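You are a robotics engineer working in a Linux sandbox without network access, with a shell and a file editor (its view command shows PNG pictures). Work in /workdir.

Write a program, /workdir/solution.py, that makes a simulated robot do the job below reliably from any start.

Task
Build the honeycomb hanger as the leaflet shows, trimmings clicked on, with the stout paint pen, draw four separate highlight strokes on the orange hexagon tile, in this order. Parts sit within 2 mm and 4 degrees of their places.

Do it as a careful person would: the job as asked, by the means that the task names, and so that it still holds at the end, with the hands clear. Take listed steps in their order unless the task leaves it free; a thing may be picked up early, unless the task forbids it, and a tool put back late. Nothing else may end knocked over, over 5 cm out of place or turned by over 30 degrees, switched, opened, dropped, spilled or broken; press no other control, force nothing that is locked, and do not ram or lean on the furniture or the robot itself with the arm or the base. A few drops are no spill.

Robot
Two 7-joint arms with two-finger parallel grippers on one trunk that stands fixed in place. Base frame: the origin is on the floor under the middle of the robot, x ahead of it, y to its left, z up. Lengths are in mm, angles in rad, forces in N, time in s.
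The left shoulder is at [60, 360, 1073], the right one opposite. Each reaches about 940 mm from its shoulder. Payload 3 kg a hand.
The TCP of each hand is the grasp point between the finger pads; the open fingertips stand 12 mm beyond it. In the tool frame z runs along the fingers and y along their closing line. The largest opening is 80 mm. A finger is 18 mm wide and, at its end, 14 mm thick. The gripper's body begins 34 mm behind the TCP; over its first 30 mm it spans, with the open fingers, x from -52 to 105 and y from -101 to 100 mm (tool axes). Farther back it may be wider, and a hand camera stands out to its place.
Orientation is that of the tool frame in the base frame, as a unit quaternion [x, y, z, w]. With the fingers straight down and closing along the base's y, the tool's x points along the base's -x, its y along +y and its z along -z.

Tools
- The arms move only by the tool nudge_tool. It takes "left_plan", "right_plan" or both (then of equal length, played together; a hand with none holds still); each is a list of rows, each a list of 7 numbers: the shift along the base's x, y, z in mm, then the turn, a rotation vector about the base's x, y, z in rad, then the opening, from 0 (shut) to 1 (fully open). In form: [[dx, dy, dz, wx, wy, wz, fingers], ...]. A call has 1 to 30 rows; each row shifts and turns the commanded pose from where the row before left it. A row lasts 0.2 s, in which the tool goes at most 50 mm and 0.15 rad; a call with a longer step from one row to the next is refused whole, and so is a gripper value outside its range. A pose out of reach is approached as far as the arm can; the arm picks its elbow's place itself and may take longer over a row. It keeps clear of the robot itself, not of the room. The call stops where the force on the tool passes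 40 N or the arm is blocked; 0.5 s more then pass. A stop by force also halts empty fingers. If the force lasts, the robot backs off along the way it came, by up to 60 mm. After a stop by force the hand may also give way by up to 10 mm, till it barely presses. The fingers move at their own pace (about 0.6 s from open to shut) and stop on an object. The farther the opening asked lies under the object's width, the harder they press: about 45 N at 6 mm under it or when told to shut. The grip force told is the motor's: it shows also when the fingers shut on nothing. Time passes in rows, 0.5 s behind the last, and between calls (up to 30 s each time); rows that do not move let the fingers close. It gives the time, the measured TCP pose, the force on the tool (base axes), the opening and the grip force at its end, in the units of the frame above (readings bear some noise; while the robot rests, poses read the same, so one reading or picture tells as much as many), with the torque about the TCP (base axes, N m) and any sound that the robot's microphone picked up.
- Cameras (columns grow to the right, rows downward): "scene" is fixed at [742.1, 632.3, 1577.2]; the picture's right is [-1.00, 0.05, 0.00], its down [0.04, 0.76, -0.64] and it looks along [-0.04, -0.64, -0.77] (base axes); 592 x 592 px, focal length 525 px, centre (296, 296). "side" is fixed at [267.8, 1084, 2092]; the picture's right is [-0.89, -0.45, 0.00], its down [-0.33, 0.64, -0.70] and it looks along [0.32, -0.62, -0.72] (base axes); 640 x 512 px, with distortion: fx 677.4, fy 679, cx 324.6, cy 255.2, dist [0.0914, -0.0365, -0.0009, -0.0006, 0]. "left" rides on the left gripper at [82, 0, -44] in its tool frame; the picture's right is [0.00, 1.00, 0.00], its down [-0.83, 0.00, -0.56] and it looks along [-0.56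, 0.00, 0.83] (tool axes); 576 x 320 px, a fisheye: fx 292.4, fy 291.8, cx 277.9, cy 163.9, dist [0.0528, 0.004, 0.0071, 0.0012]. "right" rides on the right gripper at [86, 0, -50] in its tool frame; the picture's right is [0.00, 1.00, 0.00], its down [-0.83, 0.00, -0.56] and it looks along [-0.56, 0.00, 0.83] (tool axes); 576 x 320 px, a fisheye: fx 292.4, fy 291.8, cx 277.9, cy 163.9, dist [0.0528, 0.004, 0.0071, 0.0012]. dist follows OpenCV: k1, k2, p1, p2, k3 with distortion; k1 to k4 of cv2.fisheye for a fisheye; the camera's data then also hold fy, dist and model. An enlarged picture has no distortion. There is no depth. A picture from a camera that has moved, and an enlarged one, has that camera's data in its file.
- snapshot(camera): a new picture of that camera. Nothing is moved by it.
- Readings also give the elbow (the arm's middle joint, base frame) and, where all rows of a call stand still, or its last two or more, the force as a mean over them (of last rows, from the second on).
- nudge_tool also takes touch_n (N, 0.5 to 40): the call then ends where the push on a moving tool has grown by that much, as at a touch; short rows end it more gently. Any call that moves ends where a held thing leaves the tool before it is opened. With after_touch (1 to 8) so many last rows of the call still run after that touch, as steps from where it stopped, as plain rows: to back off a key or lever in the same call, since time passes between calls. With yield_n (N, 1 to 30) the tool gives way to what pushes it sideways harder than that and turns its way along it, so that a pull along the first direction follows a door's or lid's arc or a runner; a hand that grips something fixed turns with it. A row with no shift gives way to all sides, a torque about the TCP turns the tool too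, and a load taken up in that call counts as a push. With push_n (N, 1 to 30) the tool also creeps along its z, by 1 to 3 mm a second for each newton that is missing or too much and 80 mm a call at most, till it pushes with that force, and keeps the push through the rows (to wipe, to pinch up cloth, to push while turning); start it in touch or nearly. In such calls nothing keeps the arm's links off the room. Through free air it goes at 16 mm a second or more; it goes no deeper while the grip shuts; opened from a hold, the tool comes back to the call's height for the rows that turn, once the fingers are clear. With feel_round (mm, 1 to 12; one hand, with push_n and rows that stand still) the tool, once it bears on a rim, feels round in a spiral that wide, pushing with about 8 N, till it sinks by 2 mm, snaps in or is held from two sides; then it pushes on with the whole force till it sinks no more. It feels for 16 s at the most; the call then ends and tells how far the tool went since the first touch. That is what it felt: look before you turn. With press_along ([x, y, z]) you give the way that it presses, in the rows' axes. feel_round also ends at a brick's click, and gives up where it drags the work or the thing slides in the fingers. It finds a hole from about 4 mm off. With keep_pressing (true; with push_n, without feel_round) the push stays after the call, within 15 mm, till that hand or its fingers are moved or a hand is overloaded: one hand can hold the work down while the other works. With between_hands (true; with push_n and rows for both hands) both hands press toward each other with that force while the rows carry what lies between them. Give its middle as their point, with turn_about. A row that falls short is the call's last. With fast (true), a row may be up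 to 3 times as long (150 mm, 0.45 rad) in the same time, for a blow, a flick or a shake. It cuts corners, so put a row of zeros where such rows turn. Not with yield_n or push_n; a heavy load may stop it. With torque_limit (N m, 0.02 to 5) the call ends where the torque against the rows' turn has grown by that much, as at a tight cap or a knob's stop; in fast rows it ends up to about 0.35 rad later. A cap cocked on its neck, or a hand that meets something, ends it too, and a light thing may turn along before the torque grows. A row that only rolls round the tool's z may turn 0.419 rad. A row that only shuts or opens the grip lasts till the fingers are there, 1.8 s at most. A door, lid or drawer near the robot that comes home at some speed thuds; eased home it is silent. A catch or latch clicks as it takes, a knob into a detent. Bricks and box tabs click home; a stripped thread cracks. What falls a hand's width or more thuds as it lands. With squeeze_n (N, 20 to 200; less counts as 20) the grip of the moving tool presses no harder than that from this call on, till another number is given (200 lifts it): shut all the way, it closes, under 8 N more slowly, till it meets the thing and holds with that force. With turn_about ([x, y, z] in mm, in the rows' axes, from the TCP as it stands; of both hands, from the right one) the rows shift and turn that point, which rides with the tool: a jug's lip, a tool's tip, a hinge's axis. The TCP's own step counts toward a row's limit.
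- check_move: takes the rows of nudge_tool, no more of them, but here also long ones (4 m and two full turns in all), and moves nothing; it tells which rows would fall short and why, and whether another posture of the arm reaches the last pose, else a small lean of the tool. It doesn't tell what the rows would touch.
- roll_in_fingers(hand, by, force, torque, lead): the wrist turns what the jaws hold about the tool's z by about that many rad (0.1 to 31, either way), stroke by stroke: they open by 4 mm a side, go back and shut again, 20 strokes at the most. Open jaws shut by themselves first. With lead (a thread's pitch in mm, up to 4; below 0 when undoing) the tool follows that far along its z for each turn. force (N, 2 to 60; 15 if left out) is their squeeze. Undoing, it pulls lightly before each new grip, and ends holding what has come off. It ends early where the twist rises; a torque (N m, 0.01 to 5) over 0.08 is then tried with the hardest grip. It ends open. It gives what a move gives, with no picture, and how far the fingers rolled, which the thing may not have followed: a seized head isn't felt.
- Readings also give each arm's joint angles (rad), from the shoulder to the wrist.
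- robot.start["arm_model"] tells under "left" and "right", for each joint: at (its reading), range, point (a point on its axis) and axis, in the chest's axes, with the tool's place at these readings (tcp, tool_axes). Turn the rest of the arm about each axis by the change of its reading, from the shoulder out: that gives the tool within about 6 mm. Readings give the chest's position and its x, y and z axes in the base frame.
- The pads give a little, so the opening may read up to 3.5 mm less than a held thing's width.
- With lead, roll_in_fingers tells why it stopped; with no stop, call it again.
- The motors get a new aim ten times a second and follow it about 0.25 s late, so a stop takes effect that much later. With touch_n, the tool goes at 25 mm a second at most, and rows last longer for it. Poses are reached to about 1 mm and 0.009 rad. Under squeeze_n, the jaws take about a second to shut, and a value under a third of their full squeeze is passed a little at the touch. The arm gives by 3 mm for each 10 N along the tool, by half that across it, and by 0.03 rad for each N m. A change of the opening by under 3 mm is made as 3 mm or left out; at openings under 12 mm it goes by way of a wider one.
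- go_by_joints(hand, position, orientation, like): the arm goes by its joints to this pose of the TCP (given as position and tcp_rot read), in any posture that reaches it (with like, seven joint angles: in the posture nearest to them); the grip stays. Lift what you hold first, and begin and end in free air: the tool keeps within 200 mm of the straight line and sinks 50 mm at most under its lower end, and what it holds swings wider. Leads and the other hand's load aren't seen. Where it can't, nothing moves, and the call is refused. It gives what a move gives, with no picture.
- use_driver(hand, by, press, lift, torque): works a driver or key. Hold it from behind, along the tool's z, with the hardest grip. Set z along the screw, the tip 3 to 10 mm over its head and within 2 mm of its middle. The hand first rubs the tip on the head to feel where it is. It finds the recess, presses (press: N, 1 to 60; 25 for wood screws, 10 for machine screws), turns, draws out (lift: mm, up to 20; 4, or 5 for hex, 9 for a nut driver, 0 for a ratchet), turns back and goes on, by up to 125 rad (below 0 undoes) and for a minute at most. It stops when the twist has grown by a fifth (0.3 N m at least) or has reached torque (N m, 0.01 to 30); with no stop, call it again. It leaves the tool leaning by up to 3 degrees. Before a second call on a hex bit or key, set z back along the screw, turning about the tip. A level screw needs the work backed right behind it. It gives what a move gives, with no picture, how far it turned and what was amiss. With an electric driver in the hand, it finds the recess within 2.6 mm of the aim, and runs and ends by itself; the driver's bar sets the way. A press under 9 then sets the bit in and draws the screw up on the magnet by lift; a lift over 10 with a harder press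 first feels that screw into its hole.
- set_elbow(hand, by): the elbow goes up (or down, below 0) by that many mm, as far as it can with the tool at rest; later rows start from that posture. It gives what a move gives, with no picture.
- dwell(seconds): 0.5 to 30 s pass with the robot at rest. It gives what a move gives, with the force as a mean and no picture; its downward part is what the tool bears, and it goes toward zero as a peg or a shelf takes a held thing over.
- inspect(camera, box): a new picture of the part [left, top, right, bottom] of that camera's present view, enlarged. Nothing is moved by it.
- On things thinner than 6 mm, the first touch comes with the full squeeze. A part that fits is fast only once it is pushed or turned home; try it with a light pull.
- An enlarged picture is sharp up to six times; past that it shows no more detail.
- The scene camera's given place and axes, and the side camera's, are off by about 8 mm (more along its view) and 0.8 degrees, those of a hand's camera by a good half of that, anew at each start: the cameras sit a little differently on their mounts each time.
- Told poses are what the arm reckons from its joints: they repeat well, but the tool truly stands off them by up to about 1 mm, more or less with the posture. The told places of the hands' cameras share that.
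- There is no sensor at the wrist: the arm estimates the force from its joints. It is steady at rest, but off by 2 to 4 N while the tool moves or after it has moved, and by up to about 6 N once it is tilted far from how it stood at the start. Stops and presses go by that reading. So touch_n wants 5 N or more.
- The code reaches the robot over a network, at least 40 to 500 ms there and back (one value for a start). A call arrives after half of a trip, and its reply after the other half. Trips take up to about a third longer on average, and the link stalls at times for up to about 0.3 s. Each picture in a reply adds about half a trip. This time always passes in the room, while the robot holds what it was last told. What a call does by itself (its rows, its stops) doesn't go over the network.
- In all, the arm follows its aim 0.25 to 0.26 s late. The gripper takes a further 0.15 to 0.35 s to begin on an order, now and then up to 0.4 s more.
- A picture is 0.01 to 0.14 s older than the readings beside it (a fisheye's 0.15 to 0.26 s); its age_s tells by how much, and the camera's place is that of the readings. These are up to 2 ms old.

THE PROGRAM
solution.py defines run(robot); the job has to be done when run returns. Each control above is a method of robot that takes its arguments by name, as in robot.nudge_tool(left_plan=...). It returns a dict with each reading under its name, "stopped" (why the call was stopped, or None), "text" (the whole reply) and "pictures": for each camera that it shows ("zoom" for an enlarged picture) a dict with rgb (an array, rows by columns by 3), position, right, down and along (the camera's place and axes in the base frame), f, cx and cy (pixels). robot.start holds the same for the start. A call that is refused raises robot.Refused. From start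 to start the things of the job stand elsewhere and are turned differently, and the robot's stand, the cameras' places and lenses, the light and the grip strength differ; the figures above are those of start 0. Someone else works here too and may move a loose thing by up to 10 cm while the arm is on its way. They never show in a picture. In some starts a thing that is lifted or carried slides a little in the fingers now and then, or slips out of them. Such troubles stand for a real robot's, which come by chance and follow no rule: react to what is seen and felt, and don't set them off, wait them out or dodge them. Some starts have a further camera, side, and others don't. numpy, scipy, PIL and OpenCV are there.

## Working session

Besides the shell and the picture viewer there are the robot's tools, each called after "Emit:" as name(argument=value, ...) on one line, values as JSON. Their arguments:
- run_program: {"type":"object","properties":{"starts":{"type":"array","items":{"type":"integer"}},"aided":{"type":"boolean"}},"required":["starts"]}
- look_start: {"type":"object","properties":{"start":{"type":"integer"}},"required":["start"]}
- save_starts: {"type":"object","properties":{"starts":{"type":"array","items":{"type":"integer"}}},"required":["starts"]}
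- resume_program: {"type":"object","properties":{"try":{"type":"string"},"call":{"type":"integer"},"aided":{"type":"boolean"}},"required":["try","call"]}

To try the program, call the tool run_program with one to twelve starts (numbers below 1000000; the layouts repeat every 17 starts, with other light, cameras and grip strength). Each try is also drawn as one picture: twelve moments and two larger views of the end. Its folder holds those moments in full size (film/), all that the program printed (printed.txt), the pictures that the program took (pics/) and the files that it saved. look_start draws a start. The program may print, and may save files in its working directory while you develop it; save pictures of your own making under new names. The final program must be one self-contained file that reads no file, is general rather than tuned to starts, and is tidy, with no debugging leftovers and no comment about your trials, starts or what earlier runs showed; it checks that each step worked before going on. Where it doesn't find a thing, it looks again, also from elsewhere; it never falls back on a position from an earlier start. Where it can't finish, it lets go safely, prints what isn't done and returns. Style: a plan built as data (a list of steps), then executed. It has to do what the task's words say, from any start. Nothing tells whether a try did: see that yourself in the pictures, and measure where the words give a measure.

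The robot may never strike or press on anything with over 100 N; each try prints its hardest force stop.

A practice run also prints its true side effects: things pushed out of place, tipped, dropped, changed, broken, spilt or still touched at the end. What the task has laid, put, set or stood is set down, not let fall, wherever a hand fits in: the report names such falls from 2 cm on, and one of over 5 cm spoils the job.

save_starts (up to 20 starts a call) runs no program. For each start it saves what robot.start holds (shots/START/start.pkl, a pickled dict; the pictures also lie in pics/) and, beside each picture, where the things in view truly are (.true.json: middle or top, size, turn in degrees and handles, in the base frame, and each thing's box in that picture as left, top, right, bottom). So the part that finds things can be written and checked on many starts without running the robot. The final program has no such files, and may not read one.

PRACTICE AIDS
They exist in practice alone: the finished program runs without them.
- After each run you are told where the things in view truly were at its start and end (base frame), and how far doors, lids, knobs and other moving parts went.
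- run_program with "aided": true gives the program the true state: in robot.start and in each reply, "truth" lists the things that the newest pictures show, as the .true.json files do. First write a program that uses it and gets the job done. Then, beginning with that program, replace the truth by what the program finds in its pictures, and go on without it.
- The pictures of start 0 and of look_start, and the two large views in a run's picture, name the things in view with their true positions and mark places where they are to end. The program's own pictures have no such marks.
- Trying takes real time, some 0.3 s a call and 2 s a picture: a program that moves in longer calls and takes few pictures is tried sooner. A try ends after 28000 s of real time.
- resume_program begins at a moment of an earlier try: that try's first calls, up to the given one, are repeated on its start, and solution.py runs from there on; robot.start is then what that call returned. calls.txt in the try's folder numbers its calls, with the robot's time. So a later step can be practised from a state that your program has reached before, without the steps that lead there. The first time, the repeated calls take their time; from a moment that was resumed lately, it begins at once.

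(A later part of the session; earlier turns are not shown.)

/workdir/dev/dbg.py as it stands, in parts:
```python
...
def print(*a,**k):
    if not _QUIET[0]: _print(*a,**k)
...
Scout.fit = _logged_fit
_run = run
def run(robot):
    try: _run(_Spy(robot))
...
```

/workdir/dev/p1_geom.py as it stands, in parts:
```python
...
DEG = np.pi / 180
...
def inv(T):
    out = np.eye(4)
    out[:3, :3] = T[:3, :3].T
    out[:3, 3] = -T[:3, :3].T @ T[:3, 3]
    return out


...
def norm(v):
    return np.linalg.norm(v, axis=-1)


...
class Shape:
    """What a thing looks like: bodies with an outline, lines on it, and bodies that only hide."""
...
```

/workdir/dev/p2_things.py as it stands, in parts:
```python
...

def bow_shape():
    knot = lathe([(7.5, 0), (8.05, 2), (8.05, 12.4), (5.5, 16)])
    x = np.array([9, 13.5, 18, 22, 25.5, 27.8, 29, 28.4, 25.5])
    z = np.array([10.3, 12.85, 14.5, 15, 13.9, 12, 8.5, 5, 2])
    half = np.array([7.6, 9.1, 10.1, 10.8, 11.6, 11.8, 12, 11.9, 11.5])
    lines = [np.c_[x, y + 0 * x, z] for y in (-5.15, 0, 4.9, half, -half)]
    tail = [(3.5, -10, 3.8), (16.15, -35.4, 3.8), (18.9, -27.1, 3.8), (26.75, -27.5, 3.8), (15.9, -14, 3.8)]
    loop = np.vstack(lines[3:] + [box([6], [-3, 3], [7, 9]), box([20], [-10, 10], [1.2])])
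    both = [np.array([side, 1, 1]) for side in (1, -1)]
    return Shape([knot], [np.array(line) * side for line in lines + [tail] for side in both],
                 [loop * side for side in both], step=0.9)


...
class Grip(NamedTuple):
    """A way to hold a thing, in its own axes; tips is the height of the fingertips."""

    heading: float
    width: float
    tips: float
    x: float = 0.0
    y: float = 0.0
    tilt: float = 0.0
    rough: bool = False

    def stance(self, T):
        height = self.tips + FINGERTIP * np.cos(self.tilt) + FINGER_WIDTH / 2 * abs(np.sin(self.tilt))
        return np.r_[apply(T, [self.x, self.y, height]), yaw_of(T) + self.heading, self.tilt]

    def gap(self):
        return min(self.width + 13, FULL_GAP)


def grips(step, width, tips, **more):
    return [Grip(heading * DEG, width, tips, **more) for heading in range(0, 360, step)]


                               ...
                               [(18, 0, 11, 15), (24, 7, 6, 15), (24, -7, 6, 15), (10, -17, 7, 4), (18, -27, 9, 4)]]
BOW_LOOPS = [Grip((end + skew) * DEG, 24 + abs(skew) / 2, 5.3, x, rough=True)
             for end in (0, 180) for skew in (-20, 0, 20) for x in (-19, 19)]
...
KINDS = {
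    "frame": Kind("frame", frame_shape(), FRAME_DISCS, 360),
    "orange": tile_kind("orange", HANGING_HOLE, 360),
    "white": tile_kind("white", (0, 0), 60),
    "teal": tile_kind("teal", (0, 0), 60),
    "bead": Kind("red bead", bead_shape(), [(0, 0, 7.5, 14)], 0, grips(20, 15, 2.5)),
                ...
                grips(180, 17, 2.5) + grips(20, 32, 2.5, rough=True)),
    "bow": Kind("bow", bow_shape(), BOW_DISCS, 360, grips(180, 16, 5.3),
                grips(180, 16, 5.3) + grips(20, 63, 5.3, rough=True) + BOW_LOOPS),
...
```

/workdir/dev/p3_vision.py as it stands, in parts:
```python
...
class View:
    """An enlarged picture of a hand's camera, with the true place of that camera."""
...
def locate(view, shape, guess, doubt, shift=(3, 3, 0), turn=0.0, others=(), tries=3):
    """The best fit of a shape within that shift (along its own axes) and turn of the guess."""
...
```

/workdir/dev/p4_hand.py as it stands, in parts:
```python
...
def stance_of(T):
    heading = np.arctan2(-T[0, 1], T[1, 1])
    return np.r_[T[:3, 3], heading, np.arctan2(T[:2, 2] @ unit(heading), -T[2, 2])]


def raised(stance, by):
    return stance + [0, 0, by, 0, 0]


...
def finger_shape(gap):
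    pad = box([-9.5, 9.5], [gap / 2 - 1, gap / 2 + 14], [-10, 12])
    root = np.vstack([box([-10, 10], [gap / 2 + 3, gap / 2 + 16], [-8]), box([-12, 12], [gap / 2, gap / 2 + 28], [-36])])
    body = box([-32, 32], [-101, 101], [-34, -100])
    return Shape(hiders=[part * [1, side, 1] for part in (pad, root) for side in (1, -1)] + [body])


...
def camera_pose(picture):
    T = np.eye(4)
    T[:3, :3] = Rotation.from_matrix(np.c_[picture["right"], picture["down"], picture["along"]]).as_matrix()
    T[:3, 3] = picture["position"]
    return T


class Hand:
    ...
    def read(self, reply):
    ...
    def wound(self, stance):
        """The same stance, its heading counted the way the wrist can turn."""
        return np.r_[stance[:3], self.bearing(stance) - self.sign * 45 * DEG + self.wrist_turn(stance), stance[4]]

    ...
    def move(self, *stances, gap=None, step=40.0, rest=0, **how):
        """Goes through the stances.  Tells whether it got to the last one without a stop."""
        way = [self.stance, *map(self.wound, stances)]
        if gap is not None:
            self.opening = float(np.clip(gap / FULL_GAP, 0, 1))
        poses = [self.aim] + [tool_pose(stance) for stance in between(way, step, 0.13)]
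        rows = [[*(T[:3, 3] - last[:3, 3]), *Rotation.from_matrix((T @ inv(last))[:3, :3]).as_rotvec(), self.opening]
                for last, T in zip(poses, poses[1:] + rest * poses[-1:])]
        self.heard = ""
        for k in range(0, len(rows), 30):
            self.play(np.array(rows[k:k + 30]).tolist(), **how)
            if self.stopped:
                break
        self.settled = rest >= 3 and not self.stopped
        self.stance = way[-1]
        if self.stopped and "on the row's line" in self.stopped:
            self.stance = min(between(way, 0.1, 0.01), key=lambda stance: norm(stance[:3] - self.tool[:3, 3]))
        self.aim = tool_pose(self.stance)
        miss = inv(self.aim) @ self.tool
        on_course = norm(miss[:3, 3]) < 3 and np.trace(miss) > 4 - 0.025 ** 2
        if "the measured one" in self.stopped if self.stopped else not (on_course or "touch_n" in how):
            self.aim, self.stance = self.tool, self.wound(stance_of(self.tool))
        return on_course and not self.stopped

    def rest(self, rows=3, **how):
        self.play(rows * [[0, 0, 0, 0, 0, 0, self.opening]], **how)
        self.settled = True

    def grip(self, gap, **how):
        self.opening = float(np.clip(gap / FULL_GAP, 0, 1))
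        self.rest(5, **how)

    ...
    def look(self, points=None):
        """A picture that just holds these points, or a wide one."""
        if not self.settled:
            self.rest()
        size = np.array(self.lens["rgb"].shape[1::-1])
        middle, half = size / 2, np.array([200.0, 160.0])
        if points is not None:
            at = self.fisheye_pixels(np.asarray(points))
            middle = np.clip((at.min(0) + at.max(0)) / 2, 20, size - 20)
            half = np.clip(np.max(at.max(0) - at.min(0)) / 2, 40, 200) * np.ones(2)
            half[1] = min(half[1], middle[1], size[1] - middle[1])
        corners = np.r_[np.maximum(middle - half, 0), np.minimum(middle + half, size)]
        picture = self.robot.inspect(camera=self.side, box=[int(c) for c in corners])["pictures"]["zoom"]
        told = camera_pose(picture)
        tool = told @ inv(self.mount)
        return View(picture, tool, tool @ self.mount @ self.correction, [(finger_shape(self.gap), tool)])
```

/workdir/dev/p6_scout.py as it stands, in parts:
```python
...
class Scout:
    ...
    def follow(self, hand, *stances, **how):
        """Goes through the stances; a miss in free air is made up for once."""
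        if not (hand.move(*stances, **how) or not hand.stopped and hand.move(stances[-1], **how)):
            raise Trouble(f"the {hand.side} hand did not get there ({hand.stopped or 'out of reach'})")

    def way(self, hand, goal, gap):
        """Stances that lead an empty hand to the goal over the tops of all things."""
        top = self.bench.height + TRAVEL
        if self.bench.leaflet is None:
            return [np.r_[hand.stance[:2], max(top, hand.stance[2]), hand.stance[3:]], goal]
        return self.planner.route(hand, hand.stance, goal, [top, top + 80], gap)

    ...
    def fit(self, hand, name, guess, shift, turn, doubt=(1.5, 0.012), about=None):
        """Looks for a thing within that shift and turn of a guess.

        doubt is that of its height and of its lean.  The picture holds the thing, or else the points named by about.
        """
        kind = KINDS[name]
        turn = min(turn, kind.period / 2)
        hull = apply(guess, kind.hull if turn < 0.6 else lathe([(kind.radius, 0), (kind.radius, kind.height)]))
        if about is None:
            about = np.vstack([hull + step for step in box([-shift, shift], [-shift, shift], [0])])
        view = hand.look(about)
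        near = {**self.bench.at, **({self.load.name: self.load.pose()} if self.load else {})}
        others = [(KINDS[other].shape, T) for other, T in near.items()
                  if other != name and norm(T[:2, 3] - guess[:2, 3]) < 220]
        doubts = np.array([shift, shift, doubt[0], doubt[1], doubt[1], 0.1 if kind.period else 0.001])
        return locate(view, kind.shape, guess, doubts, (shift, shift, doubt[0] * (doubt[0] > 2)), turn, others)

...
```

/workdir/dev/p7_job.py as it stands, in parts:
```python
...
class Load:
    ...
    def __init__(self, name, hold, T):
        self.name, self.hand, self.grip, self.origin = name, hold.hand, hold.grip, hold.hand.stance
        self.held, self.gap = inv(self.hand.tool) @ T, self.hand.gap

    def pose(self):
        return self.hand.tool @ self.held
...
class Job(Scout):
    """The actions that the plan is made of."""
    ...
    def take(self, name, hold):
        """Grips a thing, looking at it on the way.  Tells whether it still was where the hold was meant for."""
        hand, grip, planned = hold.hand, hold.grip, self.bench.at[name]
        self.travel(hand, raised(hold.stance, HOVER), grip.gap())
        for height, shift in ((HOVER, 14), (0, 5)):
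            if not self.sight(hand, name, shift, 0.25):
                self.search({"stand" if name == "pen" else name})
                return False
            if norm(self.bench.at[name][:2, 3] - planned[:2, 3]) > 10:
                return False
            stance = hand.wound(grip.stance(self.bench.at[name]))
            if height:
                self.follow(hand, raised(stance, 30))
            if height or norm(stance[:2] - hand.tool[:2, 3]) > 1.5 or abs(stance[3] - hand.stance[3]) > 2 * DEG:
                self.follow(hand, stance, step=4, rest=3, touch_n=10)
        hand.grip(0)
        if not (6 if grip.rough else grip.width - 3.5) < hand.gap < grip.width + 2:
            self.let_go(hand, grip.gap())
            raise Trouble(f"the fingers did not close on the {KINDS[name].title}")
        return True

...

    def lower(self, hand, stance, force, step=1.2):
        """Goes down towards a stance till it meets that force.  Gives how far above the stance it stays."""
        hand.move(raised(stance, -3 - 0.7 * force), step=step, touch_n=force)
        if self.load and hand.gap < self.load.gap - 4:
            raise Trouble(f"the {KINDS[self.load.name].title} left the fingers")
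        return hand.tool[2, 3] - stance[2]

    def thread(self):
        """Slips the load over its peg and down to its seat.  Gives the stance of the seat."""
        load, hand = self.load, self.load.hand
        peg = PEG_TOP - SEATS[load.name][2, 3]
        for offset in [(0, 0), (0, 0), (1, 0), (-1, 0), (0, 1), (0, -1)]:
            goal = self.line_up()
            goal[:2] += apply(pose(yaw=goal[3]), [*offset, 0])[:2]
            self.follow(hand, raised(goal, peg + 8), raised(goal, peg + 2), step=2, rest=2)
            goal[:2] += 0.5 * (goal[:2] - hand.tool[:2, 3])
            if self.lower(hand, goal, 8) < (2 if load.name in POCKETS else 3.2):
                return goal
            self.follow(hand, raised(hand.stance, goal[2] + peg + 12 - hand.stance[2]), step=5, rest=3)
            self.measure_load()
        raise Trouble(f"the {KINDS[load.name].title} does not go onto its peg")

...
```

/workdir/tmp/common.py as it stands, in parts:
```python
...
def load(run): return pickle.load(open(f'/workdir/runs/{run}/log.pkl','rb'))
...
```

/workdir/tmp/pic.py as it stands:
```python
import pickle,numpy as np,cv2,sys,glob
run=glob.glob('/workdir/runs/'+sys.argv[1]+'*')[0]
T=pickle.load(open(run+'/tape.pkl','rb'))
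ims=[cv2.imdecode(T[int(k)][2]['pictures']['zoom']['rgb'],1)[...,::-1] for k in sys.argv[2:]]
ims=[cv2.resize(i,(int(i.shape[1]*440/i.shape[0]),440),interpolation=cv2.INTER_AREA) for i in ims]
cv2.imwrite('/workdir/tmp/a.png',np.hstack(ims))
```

```bash
cd /workdir
python3 - <<'EOF'
p='/workdir/dev/p4_hand.py'; s=open(p).read()
a=s.index("        self.settled = rest >= 3 and not self.stopped\n"); b=s.index("    def rest(self")
s=s[:a]+'''        self.settled = rest >= 3 and not self.stopped
        self.stance, self.aim = way[-1], poses[-1]
        miss = inv(self.aim) @ self.tool
        on_course = norm(miss[:3, 3]) < 3 and np.trace(miss) > 4 - 0.025 ** 2
        if self.stopped or "touch_n" not in how and (rest or not on_course):
            self.aim, self.stance = self.tool, self.wound(stance_of(self.tool))
        return on_course and not self.stopped

'''+s[b:]
s=s.replace('''        told = camera_pose(picture)
        tool = told @ inv(self.mount)
        return View(picture, tool, tool @ self.mount @ self.correction, [(finger_shape(self.gap), tool)])''','''        return View(picture, self.tool, self.tool @ self.mount @ self.correction, [(finger_shape(self.gap), self.tool)])''')
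open(p,'w').write(s)

p='/workdir/dev/p2_things.py'; s=open(p).read()
s=s.replace("def bow_shape():\n","def bow_shape(narrow=1.0):\n    \"\"\"The bow is soft: a grip across its knot narrows it.\"\"\"\n")
s=s.replace('''    both = [np.array([side, 1, 1]) for side in (1, -1)]
    return Shape([knot],''','''    both = [np.array([side, narrow, 1]) for side in (1, -1)]
    return Shape([knot * both[0]],''')
s=s.replace('''    """A way to hold a thing, in its own axes; tips is the height of the fingertips."""''','''    """A way to hold a thing, in its own axes: tips is the height of the fingertips, shut the opening asked for."""''')
s=s.replace("    rough: bool = False\n","    rough: bool = False\n    shut: float = 0.0\n")
s=s.replace("grips(180, 16, 5.3)","grips(180, 16, 5.8, shut=12)").replace("63, 5.3","63, 5.8").replace("/ 2, 5.3, x","/ 2, 5.8, x")
open(p,'w').write(s)

p='/workdir/dev/p6_scout.py'; s=open(p).read()
s=s.replace("        return locate(view, kind.shape, guess,","        shape = self.load.shape if self.load and self.load.name == name else kind.shape\n        return locate(view, shape, guess,")
open(p,'w').write(s)

p='/workdir/dev/p7_job.py'; s=open(p).read()
s=s.replace("        hand.grip(0)\n","        hand.grip(grip.shut)\n").replace("(6 if grip.rough else grip.width - 3.5)","(6 if grip.rough else grip.shut - 2 if grip.shut else grip.width - 3.5)")
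s=s.replace('''inv(self.hand.tool) @ T, self.hand.gap
''','''inv(self.hand.tool) @ T, self.hand.gap
        self.shape = bow_shape((self.gap + 1) / self.grip.width) if name == "bow" else KINDS[name].shape
''')
s=s.replace('''            self.follow(hand, raised(goal, peg + 8), raised(goal, peg + 2), step=2, rest=2)
            goal[:2] += 0.5 * (goal[:2] - hand.tool[:2, 3])
''','''            self.approach(hand, raised(goal, peg + 2.5))
''')
s=s.replace('''    def lower(self,''','''    def approach(self, hand, stance):
        """Comes down on a stance in stages, each of which makes up for the miss of the one before."""
        self.follow(hand, raised(stance, 10), raised(stance, 6), step=2.5, rest=2)
        for height in (3, 0):
            self.follow(hand, raised(stance, height), step=1.5, rest=2)

    def lower(self,''')
s=s.replace("goal[2] + peg + 12 - hand.stance[2]","goal[2] + peg + 16 - hand.stance[2]")
open(p,'w').write(s)
p='/workdir/dev/x_phys2.py'; s=open(p).read()
open(p,'w').write(s)
p='/workdir/dev/dbg.py'; s=open(p).read()
s=s.replace("_run = run\n","""_app = Job.approach
def _approach(self, hand, stance):
    _app(self, hand, stance); print('   approach miss', hand.tool[:3,3]-stance[:3], (stance_of(hand.tool)[3:]-hand.wound(stance)[3:]+np.pi)%(2*np.pi)/DEG-180, 'held', self.load.held[:3,3] if self.load else '')
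Job.approach = _approach
_run = run
""")
open(p,'w').write(s)
EOF
dev/build.sh dev/x_phys2.py dev/dbg.py
```

```text
built 0.5498106479644775
```

Emit:
run_program(starts=[42], aided=true)

```text
start 42: the program crashed; ended at 300 s after 188 calls; force stops 0; side effects: comb bow is still touched; picture: runs/023_start42/film.png
truly, at the start (base frame, mm): honeycomb frame middle [837.0, -68.0, 753.0], turned -85.0 degrees; teal hexagon tile middle [665.0, -336.0, 747.0], turned -167.0 degrees; orange hexagon tile middle [752.0, 301.0, 747.0], turned -167.0 degrees; white hexagon tile middle [757.0, 184.0, 747.0], turned 153.0 degrees; red bead middle [585.0, 132.0, 747.0], turned 169.0 degrees; small sunflower middle [612.0, -90.0, 747.0], turned 113.0 degrees; gingham bow middle [774.0, -496.0, 748.0], turned -57.0 degrees; resin bee middle [658.0, 19.0, 747.0], turned -129.0 degrees; stout paint pen middle [772.0, -358.0, 811.0], turned -102.0 degrees; pen stand middle [771.0, -359.0, 763.0], turned -102.0 degrees
truly, at the end (base frame, mm): honeycomb frame middle [699.0, -17.0, 753.0], turned -85.0 degrees; teal hexagon tile middle [675.0, 40.0, 753.0], turned -146.0 degrees; orange hexagon tile middle [646.0, -21.0, 753.0], turned -85.0 degrees; white hexagon tile middle [685.0, -77.0, 753.0], turned 155.0 degrees; red bead middle [668.0, -20.0, 767.0], turned 164.0 degrees; small sunflower middle [685.0, -77.0, 768.0], turned 131.0 degrees; gingham bow middle [713.0, -19.0, 793.0], turned -85.0 degrees; resin bee middle [675.0, 40.0, 768.0], turned -86.0 degrees; stout paint pen middle [772.0, -358.0, 811.0], turned -102.0 degrees; pen stand middle [771.0, -359.0, 763.0], turned -102.0 degrees; leaflet middle [1109.0, -121.0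, 873.0], turned -94.0 degrees
1.9 -490.6  755.9] [123.4  -0.1] gap 12.4 3 F [0.3 1.1 3.7]  
#176 L66 measure_load<take_up<fetch r bow q0.81 n296 [ 780.7 -488.2  737.9] yaw-56.6 lean2.1 d3.2 err(fwd,left,up) [ 3.23  0.41 -2.12] 0.4 0.1s
#177 t287 carry<mount<run r 30r  -> [707.9 -90.5 799.6] [98.2 -0.2] gap 12.4 3 F [0.8 1.8 0.5]  
#178 t289 carry<mount<run r 6r  -> [723.9 -15.  799.7] [94.5  0.1] gap 12.4 3 F [2.7 0.6 0.6]  
#179 L67 measure_load<carry<mount r bow q0.77 n297 [724.  -12.1 781.5] yaw-85.5 lean2.3 d0.2 err(fwd,left,up) [ 2.95  0.39 -2.46] -0.5 0.2s
#180 L68 measure_load<carry<mount r bow q0.76 n297 [724.  -12.1 781.4] yaw-85.5 lean1.9 d0.3 err(fwd,left,up) [ 2.92  0.41 -2.62] -0.5 0.3s
#181 L69 sight<line_up<thread r frame q0.87 n241 [679.7 -19.3 739.5] yaw-85.4 lean0.4 d0.6 err(fwd,left,up) [-0.59  0.14 -0.49] -0.4 0.2s
#182 t292 approach<_approach<thread r 5r  -> [724.3 -18.1 791.9] [94.5 -1.9] gap 15.2 14 F [-1.3  2.6  1.9]  
#183 t293 approach<_approach<thread r 3r  -> [723.6 -18.1 789.9] [94.5 -2.4] gap 15.2 14 F [-0.6  2.3  1.6]  
#184 t295 approach<_approach<thread r 4r  -> [723.2 -17.7 786.3] [94.9 -1.9] gap 15.2 14 F [1.2 1.9 2.5]  
   approach miss [-0.47  0.3   0.04] [0.39 0.02] held [-2.88 -0.33 18.16]
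#185 t298 lower<thread<mount r 15r {'touch_n': 8} -> [724.4 -17.7 781.5] [94.5 -1.8] gap 15.2 14 F [1.6 0.9 2.7] TOUCH 
#186 t299 thread<mount<run r 5r  -> [723.8 -17.6 800.3] [94.5 -1.9] gap 15.2 14 F [ 1.1  1.7 -0.3]  
#187 L70 measure_load<thread<mount r bow q0.36 n344 [721.3 -16.7 782.1] yaw-81.9 lean0.8 d2.9 err(fwd,left,up) [ 1.56  3.2  -1.93] 3.1 0.2s
#188 L71 measure_load<thread<mount r bow q0.56 n349 [724.9 -30.2 790.8] yaw-85.7 lean3.7 d17.3 err(fwd,left,up) [-12.2    0.73   6.77] -0.7 0.5s
Traceback (most recent call last):
  File "solution.py", line 1433, in run
    try: _run(_Spy(robot))
         ~~~~^^^^^^^^^^^^^
  File "solution.py", line 1354, in run
    J.mount(name)
    ~~~~~~~^^^^^^
  File "solution.py", line 1335, in mount
    goal = self.thread()
  File "solution.py", line 1309, in thread
    self.measure_load()
    ~~~~~~~~~~~~~~~~~^^
  File "solution.py", line 1262, in measure_load
    raise Trouble(f"the {KINDS[load.name].title} does not sit right in the fingers")
<run_path>.Trouble: the bow does not sit right in the fingers
```

```bash
cd /workdir; wc -l dev/*.py; cat dev/build.sh
```

```text
   74 dev/dbg.py
   75 dev/efit.py
   37 dev/lib0.py
  138 dev/p1_geom.py
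  179 dev/p2_things.py
  127 dev/p3_vision.py
   89 dev/p3b_chart.py
  175 dev/p4_hand.py
  304 dev/p5_bench.py
  133 dev/p6_scout.py
  200 dev/p7_job.py
   42 dev/x_data.py
   40 dev/x_phys1.py
   15 dev/x_phys2.py
   17 dev/x_survey.py
   40 dev/x_t.py
 1685 total
#!/bin/bash
# usage: build.sh [extra files]
cd /workdir; cat dev/p[0-9]*_*.py "$@" > solution.py; python3 -c "import time;t=time.time();import solution;print('built',time.time()-t)"
```

```bash
cd /workdir; cat dev/p1_geom.py dev/p2_things.py
```

```text
"""Builds the honeycomb hanger and draws four highlight strokes on its orange tile.

Lengths are in mm, angles in rad.  A pose is a 4 x 4 matrix in the base frame.
"""
import copy
import functools
import itertools
from typing import NamedTuple

import cv2
import numpy as np
from scipy import ndimage
from scipy.spatial import ConvexHull
from scipy.spatial.distance import cdist
from scipy.spatial.transform import Rotation

DEG = np.pi / 180


class Trouble(Exception):
    """A step did not work out; the text says why."""


# --------------------------------------------------------------------------- poses

def pose(x=0.0, y=0.0, z=0.0, yaw=0.0):
    c, s = np.cos(yaw), np.sin(yaw)
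    return np.array([[c, -s, 0, x], [s, c, 0, y], [0, 0, 1, z], [0, 0, 0, 1.0]])


def twist(six):
    """The pose with this shift and rotation vector."""
    T = np.eye(4)
    T[:3, :3] = cv2.Rodrigues(np.asarray(six[3:6], float))[0]
    T[:3, 3] = six[:3]
    return T


def inv(T):
    out = np.eye(4)
    out[:3, :3] = T[:3, :3].T
    out[:3, 3] = -T[:3, :3].T @ T[:3, 3]
    return out


def apply(T, points):
    return np.asarray(points, float) @ T[:3, :3].T + T[:3, 3]


def yaw_of(T):
    return np.arctan2(T[1, 0] - T[0, 1], T[0, 0] + T[1, 1])


def levelled(T):
    return pose(*T[:3, 3], yaw_of(T))


def lean_of(T):
    return np.arccos(np.clip(T[2, 2], -1, 1))


def wrap(angle, period=2 * np.pi):
    return (angle + period / 2) % period - period / 2


def unit(angle):
    return np.array([np.cos(angle), np.sin(angle)])


def norm(v):
    return np.linalg.norm(v, axis=-1)


# --------------------------------------------------------------------------- shapes

def ring(radius, z, centre=(0, 0), corners=32, narrow=1.0):
    """A closed polygon at height z with a corner on the x axis."""
    a = np.linspace(0, 2 * np.pi, corners + 1)
    return np.c_[centre[0] + radius * np.cos(a), centre[1] + narrow * radius * np.sin(a), np.full(len(a), z)]


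def lathe(profile, **how):
    return np.vstack([ring(radius, z, **how) for radius, z in profile])


def box(xs, ys, zs):
    return np.array(list(itertools.product(xs, ys, zs)), float)


class Solid:
    """A convex body."""

    def __init__(self, points):
        self.hull = ConvexHull(points)
        self.points = np.asarray(points, float)
        self.planes = np.unique(self.hull.equations.round(5), axis=0)

    def outline(self, eye):
        """The edges that bound it as seen from the eye, as pairs of points."""
        front = self.hull.equations @ np.r_[eye, 1] > 0
        facet, k = np.nonzero(front[:, None] & ~front[self.hull.neighbors])
        corners = self.hull.simplices
        return self.points[np.c_[corners[facet, (k + 1) % 3], corners[facet, (k + 2) % 3]]]

    def hides(self, eye, points, grow=-0.2):
        start = self.planes @ np.r_[eye, 1] - grow
        slope = (points - eye) @ self.planes[:, :3].T
        at = -start / np.where(abs(slope) < 1e-9, 1e-9, slope)
        enter = np.where(slope < 0, at, 0).max(1)
        leave = np.where(slope >= 0, at, 1).min(1)
        return enter < leave


class Shape:
    """What a thing looks like: bodies with an outline, lines on it, and bodies that only hide."""

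    def __init__(self, bodies=(), lines=(), hiders=(), step=1.0):
        self.bodies = [Solid(b) for b in bodies]
        self.solids = self.bodies + [Solid(b) for b in hiders]
        self.lines = [np.stack([line[:-1], line[1:]], 1) for line in map(np.asarray, lines)]
        self.step = step

    def hides(self, eye, points, grow=-0.2):
        return np.any([solid.hides(eye, points, grow) for solid in self.solids], axis=0)

    def edges(self, eye, sparse=1.0):
        """Points on the edges that the eye sees, and the edges' directions there."""
        pieces = np.concatenate(self.lines + [body.outline(eye) for body in self.bodies])
        span = pieces[:, 1] - pieces[:, 0]
        length = norm(span)
        end = np.cumsum(length)
        at = np.arange(self.step / 2, end[-1], self.step * sparse)
        k = np.searchsorted(end, at)
        along = span[k] / length[k, None]
        points = pieces[k, 1] - along * (end[k] - at)[:, None]
        seen = ~self.hides(eye, points)
        return points[seen], along[seen]


# --------------------------------------------------------------------------- the kit

TILE_RADIUS, TILE_HEIGHT, TILE_WIDTH = 31.9, 14.0, 55.3
HANGING_HOLE = (0.0, 22.0)
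CELLS = {"orange": (0.0, -34.0), "teal": (-58.9, 0.0), "white": (58.9, 0.0), "top": (0.0, 34.0)}
POCKETS = ("orange", "teal", "white")
LOBE_RADIUS, POCKET_RADIUS = 42.0, 32.5
FLOOR, RIM, DECK, PEG_TOP = 6.0, 11.0, 20.0, 26.0
PEGS = {"bead": (0.0, -12.0), "bee": CELLS["teal"], "sunflower": CELLS["white"], "bow": (0.0, 44.0)}
SEATS = {**{name: pose(*CELLS[name], FLOOR) for name in POCKETS}, **{name: pose(*at, DECK) for name, at in PEGS.items()}}
FINGERTIP, FINGER_WIDTH, FULL_GAP = 12.0, 18.0, 80.0
PEN_LENGTH, PEN_RADIUS, PEN_FOOT, STAND_HEIGHT = 125.0, 7.7, 9.0, 46.0


def hexagon(radius, z, centre=(0, 0)):
    return ring(radius, z, centre, corners=6)


def hexagon_discs(radius, top, centre=(0, 0)):
    corners = hexagon(radius * 0.7, 0, centre)[:6, :2]
    return [(*centre, radius * 0.866, top)] + [(*c, radius * 0.26, top) for c in corners]


def frame_shape():
    lines, hiders = [], []
    for name, centre in CELLS.items():
        hiders.append(lathe([(LOBE_RADIUS, 0.5), (LOBE_RADIUS, RIM)], centre=centre, corners=6))
        for z in (0.5, RIM):
            corners = hexagon(LOBE_RADIUS, z, centre)
            for side in np.stack([corners[:-1], corners[1:]], 1):
                if np.sum(norm(np.array(list(CELLS.values())) - side.mean(0)[:2]) < LOBE_RADIUS) == 1:
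                    lines.append(side * 0.88 + side[::-1] * 0.12)
        if name in POCKETS:
            lines.append(hexagon(POCKET_RADIUS, RIM, centre))
    bodies = [lathe([(1.95, RIM), (1.95, PEG_TOP - 2.2), (1.2, PEG_TOP - 1)], centre=peg, corners=16)
              for peg in PEGS.values()]
    boss = lathe([(9, RIM), (9, DECK + 0.35)], centre=PEGS["bow"])
    return Shape(bodies + [boss], lines + [ring(9, DECK + 0.35, PEGS["bow"])], hiders, step=2.0)


def tile_shape(hole):
    body = lathe([(TILE_RADIUS, 1.0), (TILE_RADIUS, TILE_HEIGHT)], corners=6)
    return Shape([body], [hexagon(TILE_RADIUS, TILE_HEIGHT)] + 3 * [ring(2.55, TILE_HEIGHT, hole)], step=1.3)


def bead_shape():
    return Shape([lathe([(6, 0), (7.5, 2), (7.5, 10), (4, 14)])], [ring(7.5, 10), ring(4, 14)], step=0.5)


def sunflower_shape():
    radius = np.tile([14.2, 15.7, 16.9, 18, 18.9, 18, 16.9, 15.7], 11)[:81]
    angle = (np.arange(81) / 8 - 0.5) * np.pi / 5
    petals = np.c_[radius * np.cos(angle), radius * np.sin(angle), np.full(81, 3.3)]
    return Shape([lathe([(7.45, 3.3), (7.45, 12.6), (5.4, 15)])], [petals], step=0.8)


def bee_shape():
    length, width, waist, dome = 15.9, 8.35, 9.1, 4.8
    back = [(length * np.cos(a), waist + dome * np.sin(a)) for a in np.linspace(0, 1.45, 6)]
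    arc = np.linspace(0, np.pi, 13)
    stripes = []
    for x in (-11.5, -7.4, -3.85, 3.85, 7.15, 10.5):
        size = np.sqrt(1 - (x / length) ** 2)
        stripes.append(np.c_[np.full(15, x), np.r_[1, np.cos(arc), -1] * width * size,
                             np.r_[0.5, waist + dome * size * np.sin(arc), 0.5]])
    wing = apply(pose(-1, 4.8, 0, -0.49), lathe([(7.5, 13.3), (7.5, 14.6)], narrow=0.48, corners=24))
    return Shape([lathe([(length, 0)] + back, narrow=width / length), wing, wing * [1, -1, 1]], stripes, step=0.8)


def bow_shape(narrow=1.0):
    """The bow is soft: a grip across its knot narrows it."""
    knot = lathe([(7.5, 0), (8.05, 2), (8.05, 12.4), (5.5, 16)])
    x = np.array([9, 13.5, 18, 22, 25.5, 27.8, 29, 28.4, 25.5])
    z = np.array([10.3, 12.85, 14.5, 15, 13.9, 12, 8.5, 5, 2])
    half = np.array([7.6, 9.1, 10.1, 10.8, 11.6, 11.8, 12, 11.9, 11.5])
    lines = [np.c_[x, y + 0 * x, z] for y in (-5.15, 0, 4.9, half, -half)]
    tail = [(3.5, -10, 3.8), (16.15, -35.4, 3.8), (18.9, -27.1, 3.8), (26.75, -27.5, 3.8), (15.9, -14, 3.8)]
    loop = np.vstack(lines[3:] + [box([6], [-3, 3], [7, 9]), box([20], [-10, 10], [1.2])])
    both = [np.array([side, narrow, 1]) for side in (1, -1)]
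    return Shape([knot * both[0]], [np.array(line) * side for line in lines + [tail] for side in both],
                 [loop * side for side in both], step=0.9)


def pen_shape():
    barrel = lathe([(7.55, 30), (7.55, 112)])
    cap = lathe([(PEN_RADIUS, 112), (PEN_RADIUS, PEN_LENGTH)])
    return Shape([barrel, cap], [ring(7.55, 49), ring(PEN_RADIUS, 112), ring(PEN_RADIUS, PEN_LENGTH)], step=1.2)


def stand_shape():
    corner = [(24 + 6 * np.cos(a), 24 + 6 * np.sin(a), 0) for a in np.linspace(0, np.pi / 2, 5)]
    rim = np.vstack([apply(pose(yaw=k * np.pi / 2), corner) for k in range(4)] + [corner[:1]])
    top = rim + [0, 0, STAND_HEIGHT]
    return Shape([np.vstack([rim, top])], [top, ring(8.9, STAND_HEIGHT)], step=2.0)


class Grip(NamedTuple):
    """A way to hold a thing, in its own axes: tips is the height of the fingertips, shut the opening asked for."""

    heading: float
    width: float
    tips: float
    x: float = 0.0
    y: float = 0.0
    tilt: float = 0.0
    rough: bool = False
    shut: float = 0.0

    def stance(self, T):
        height = self.tips + FINGERTIP * np.cos(self.tilt) + FINGER_WIDTH / 2 * abs(np.sin(self.tilt))
        return np.r_[apply(T, [self.x, self.y, height]), yaw_of(T) + self.heading, self.tilt]

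    def gap(self):
        return min(self.width + 13, FULL_GAP)


def grips(step, width, tips, **more):
    return [Grip(heading * DEG, width, tips, **more) for heading in range(0, 360, step)]


class Kind:
    """A thing of the kit.

    discs: (x, y, radius, top) of upright cylinders that it fills.  period: the turn after which it looks
    the same (0 if round).  grips serve to mount it, handles to shift it on the table.
    """

    def __init__(self, title, shape, discs, period, grips=(), handles=()):
        self.title, self.shape, self.period = title, shape, period * DEG
        self.grips, self.handles = list(grips), list(handles) or list(grips)
        self.discs = np.array(discs, float)
        self.radius = max(norm(self.discs[:, :2]) + self.discs[:, 2])
        self.height = self.discs[:, 3].max()
        self.hull = np.vstack([ring(r, z, (x, y), corners=6) for x, y, r, top in self.discs for z in (0, top)])


def tile_kind(colour, hole, period):
    return Kind(colour + " tile", tile_shape(hole), hexagon_discs(TILE_RADIUS, TILE_HEIGHT), period,
                grips(60, TILE_WIDTH, 7.5), grips(60, TILE_WIDTH, 2.5))


def frame_handles(filled):
    """The outer walls of the empty pockets, and the tiles in the others."""
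    handles = []
    for name in POCKETS:
        if name in filled:
            handles += grips(60, TILE_WIDTH, RIM + 2, x=CELLS[name][0], y=CELLS[name][1])
            continue
        for out in np.arange(30, 360, 60) * DEG:
            x, y = CELLS[name] + 0.433 * (LOBE_RADIUS + POCKET_RADIUS) * unit(out)
            if np.sum(norm(np.array(list(CELLS.values())) - (x, y)) < LOBE_RADIUS) == 1:
                handles += [Grip(out + side * 90 * DEG, 8.2, FLOOR + 1.8, x, y) for side in (1, -1)]
    return handles


FRAME_DISCS = (sum((hexagon_discs(LOBE_RADIUS, RIM, centre) for centre in CELLS.values()), [])
               + [(*peg, 3, PEG_TOP) for peg in PEGS.values()] + [(*PEGS["bow"], 9, DECK), (0, 88, 22, 9)])
BOW_DISCS = [(0, 0, 8, 16)] + [(side * x, y, radius, top) for side in (1, -1) for x, y, radius, top in
                               [(18, 0, 11, 15), (24, 7, 6, 15), (24, -7, 6, 15), (10, -17, 7, 4), (18, -27, 9, 4)]]
BOW_LOOPS = [Grip((end + skew) * DEG, 24 + abs(skew) / 2, 5.8, x, rough=True)
             for end in (0, 180) for skew in (-20, 0, 20) for x in (-19, 19)]
STAND_DISCS = [(x, y, 15, STAND_HEIGHT) for x in (-17, 0, 17) for y in (-17, 0, 17)]
PEN_TIPS = 92.0

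KINDS = {
    "frame": Kind("frame", frame_shape(), FRAME_DISCS, 360),
    "orange": tile_kind("orange", HANGING_HOLE, 360),
    "white": tile_kind("white", (0, 0), 60),
    "teal": tile_kind("teal", (0, 0), 60),
    "bead": Kind("red bead", bead_shape(), [(0, 0, 7.5, 14)], 0, grips(20, 15, 2.5)),
    "sunflower": Kind("sunflower", sunflower_shape(), [(0, 0, 19, 3.3), (0, 0, 7.5, 15)], 36, grips(18, 15, 4.8)),
    "bee": Kind("bee", bee_shape(), [(0, 0, 9.5, 15), (-8, 0, 8, 14), (8, 0, 8, 14)], 360, grips(180, 17, 2.5),
                grips(180, 17, 2.5) + grips(20, 32, 2.5, rough=True)),
    "bow": Kind("bow", bow_shape(), BOW_DISCS, 360, grips(180, 16, 5.8, shut=12),
                grips(180, 16, 5.8, shut=12) + grips(20, 63, 5.8, rough=True) + BOW_LOOPS),
    "stand": Kind("pen stand", stand_shape(), STAND_DISCS, 90, grips(20, 2 * PEN_RADIUS, PEN_FOOT + PEN_TIPS)),
    "pen": Kind("pen", pen_shape(), [(0, 0, PEN_RADIUS + 3, PEN_LENGTH)], 0, grips(20, 2 * PEN_RADIUS, PEN_TIPS)),
}
```

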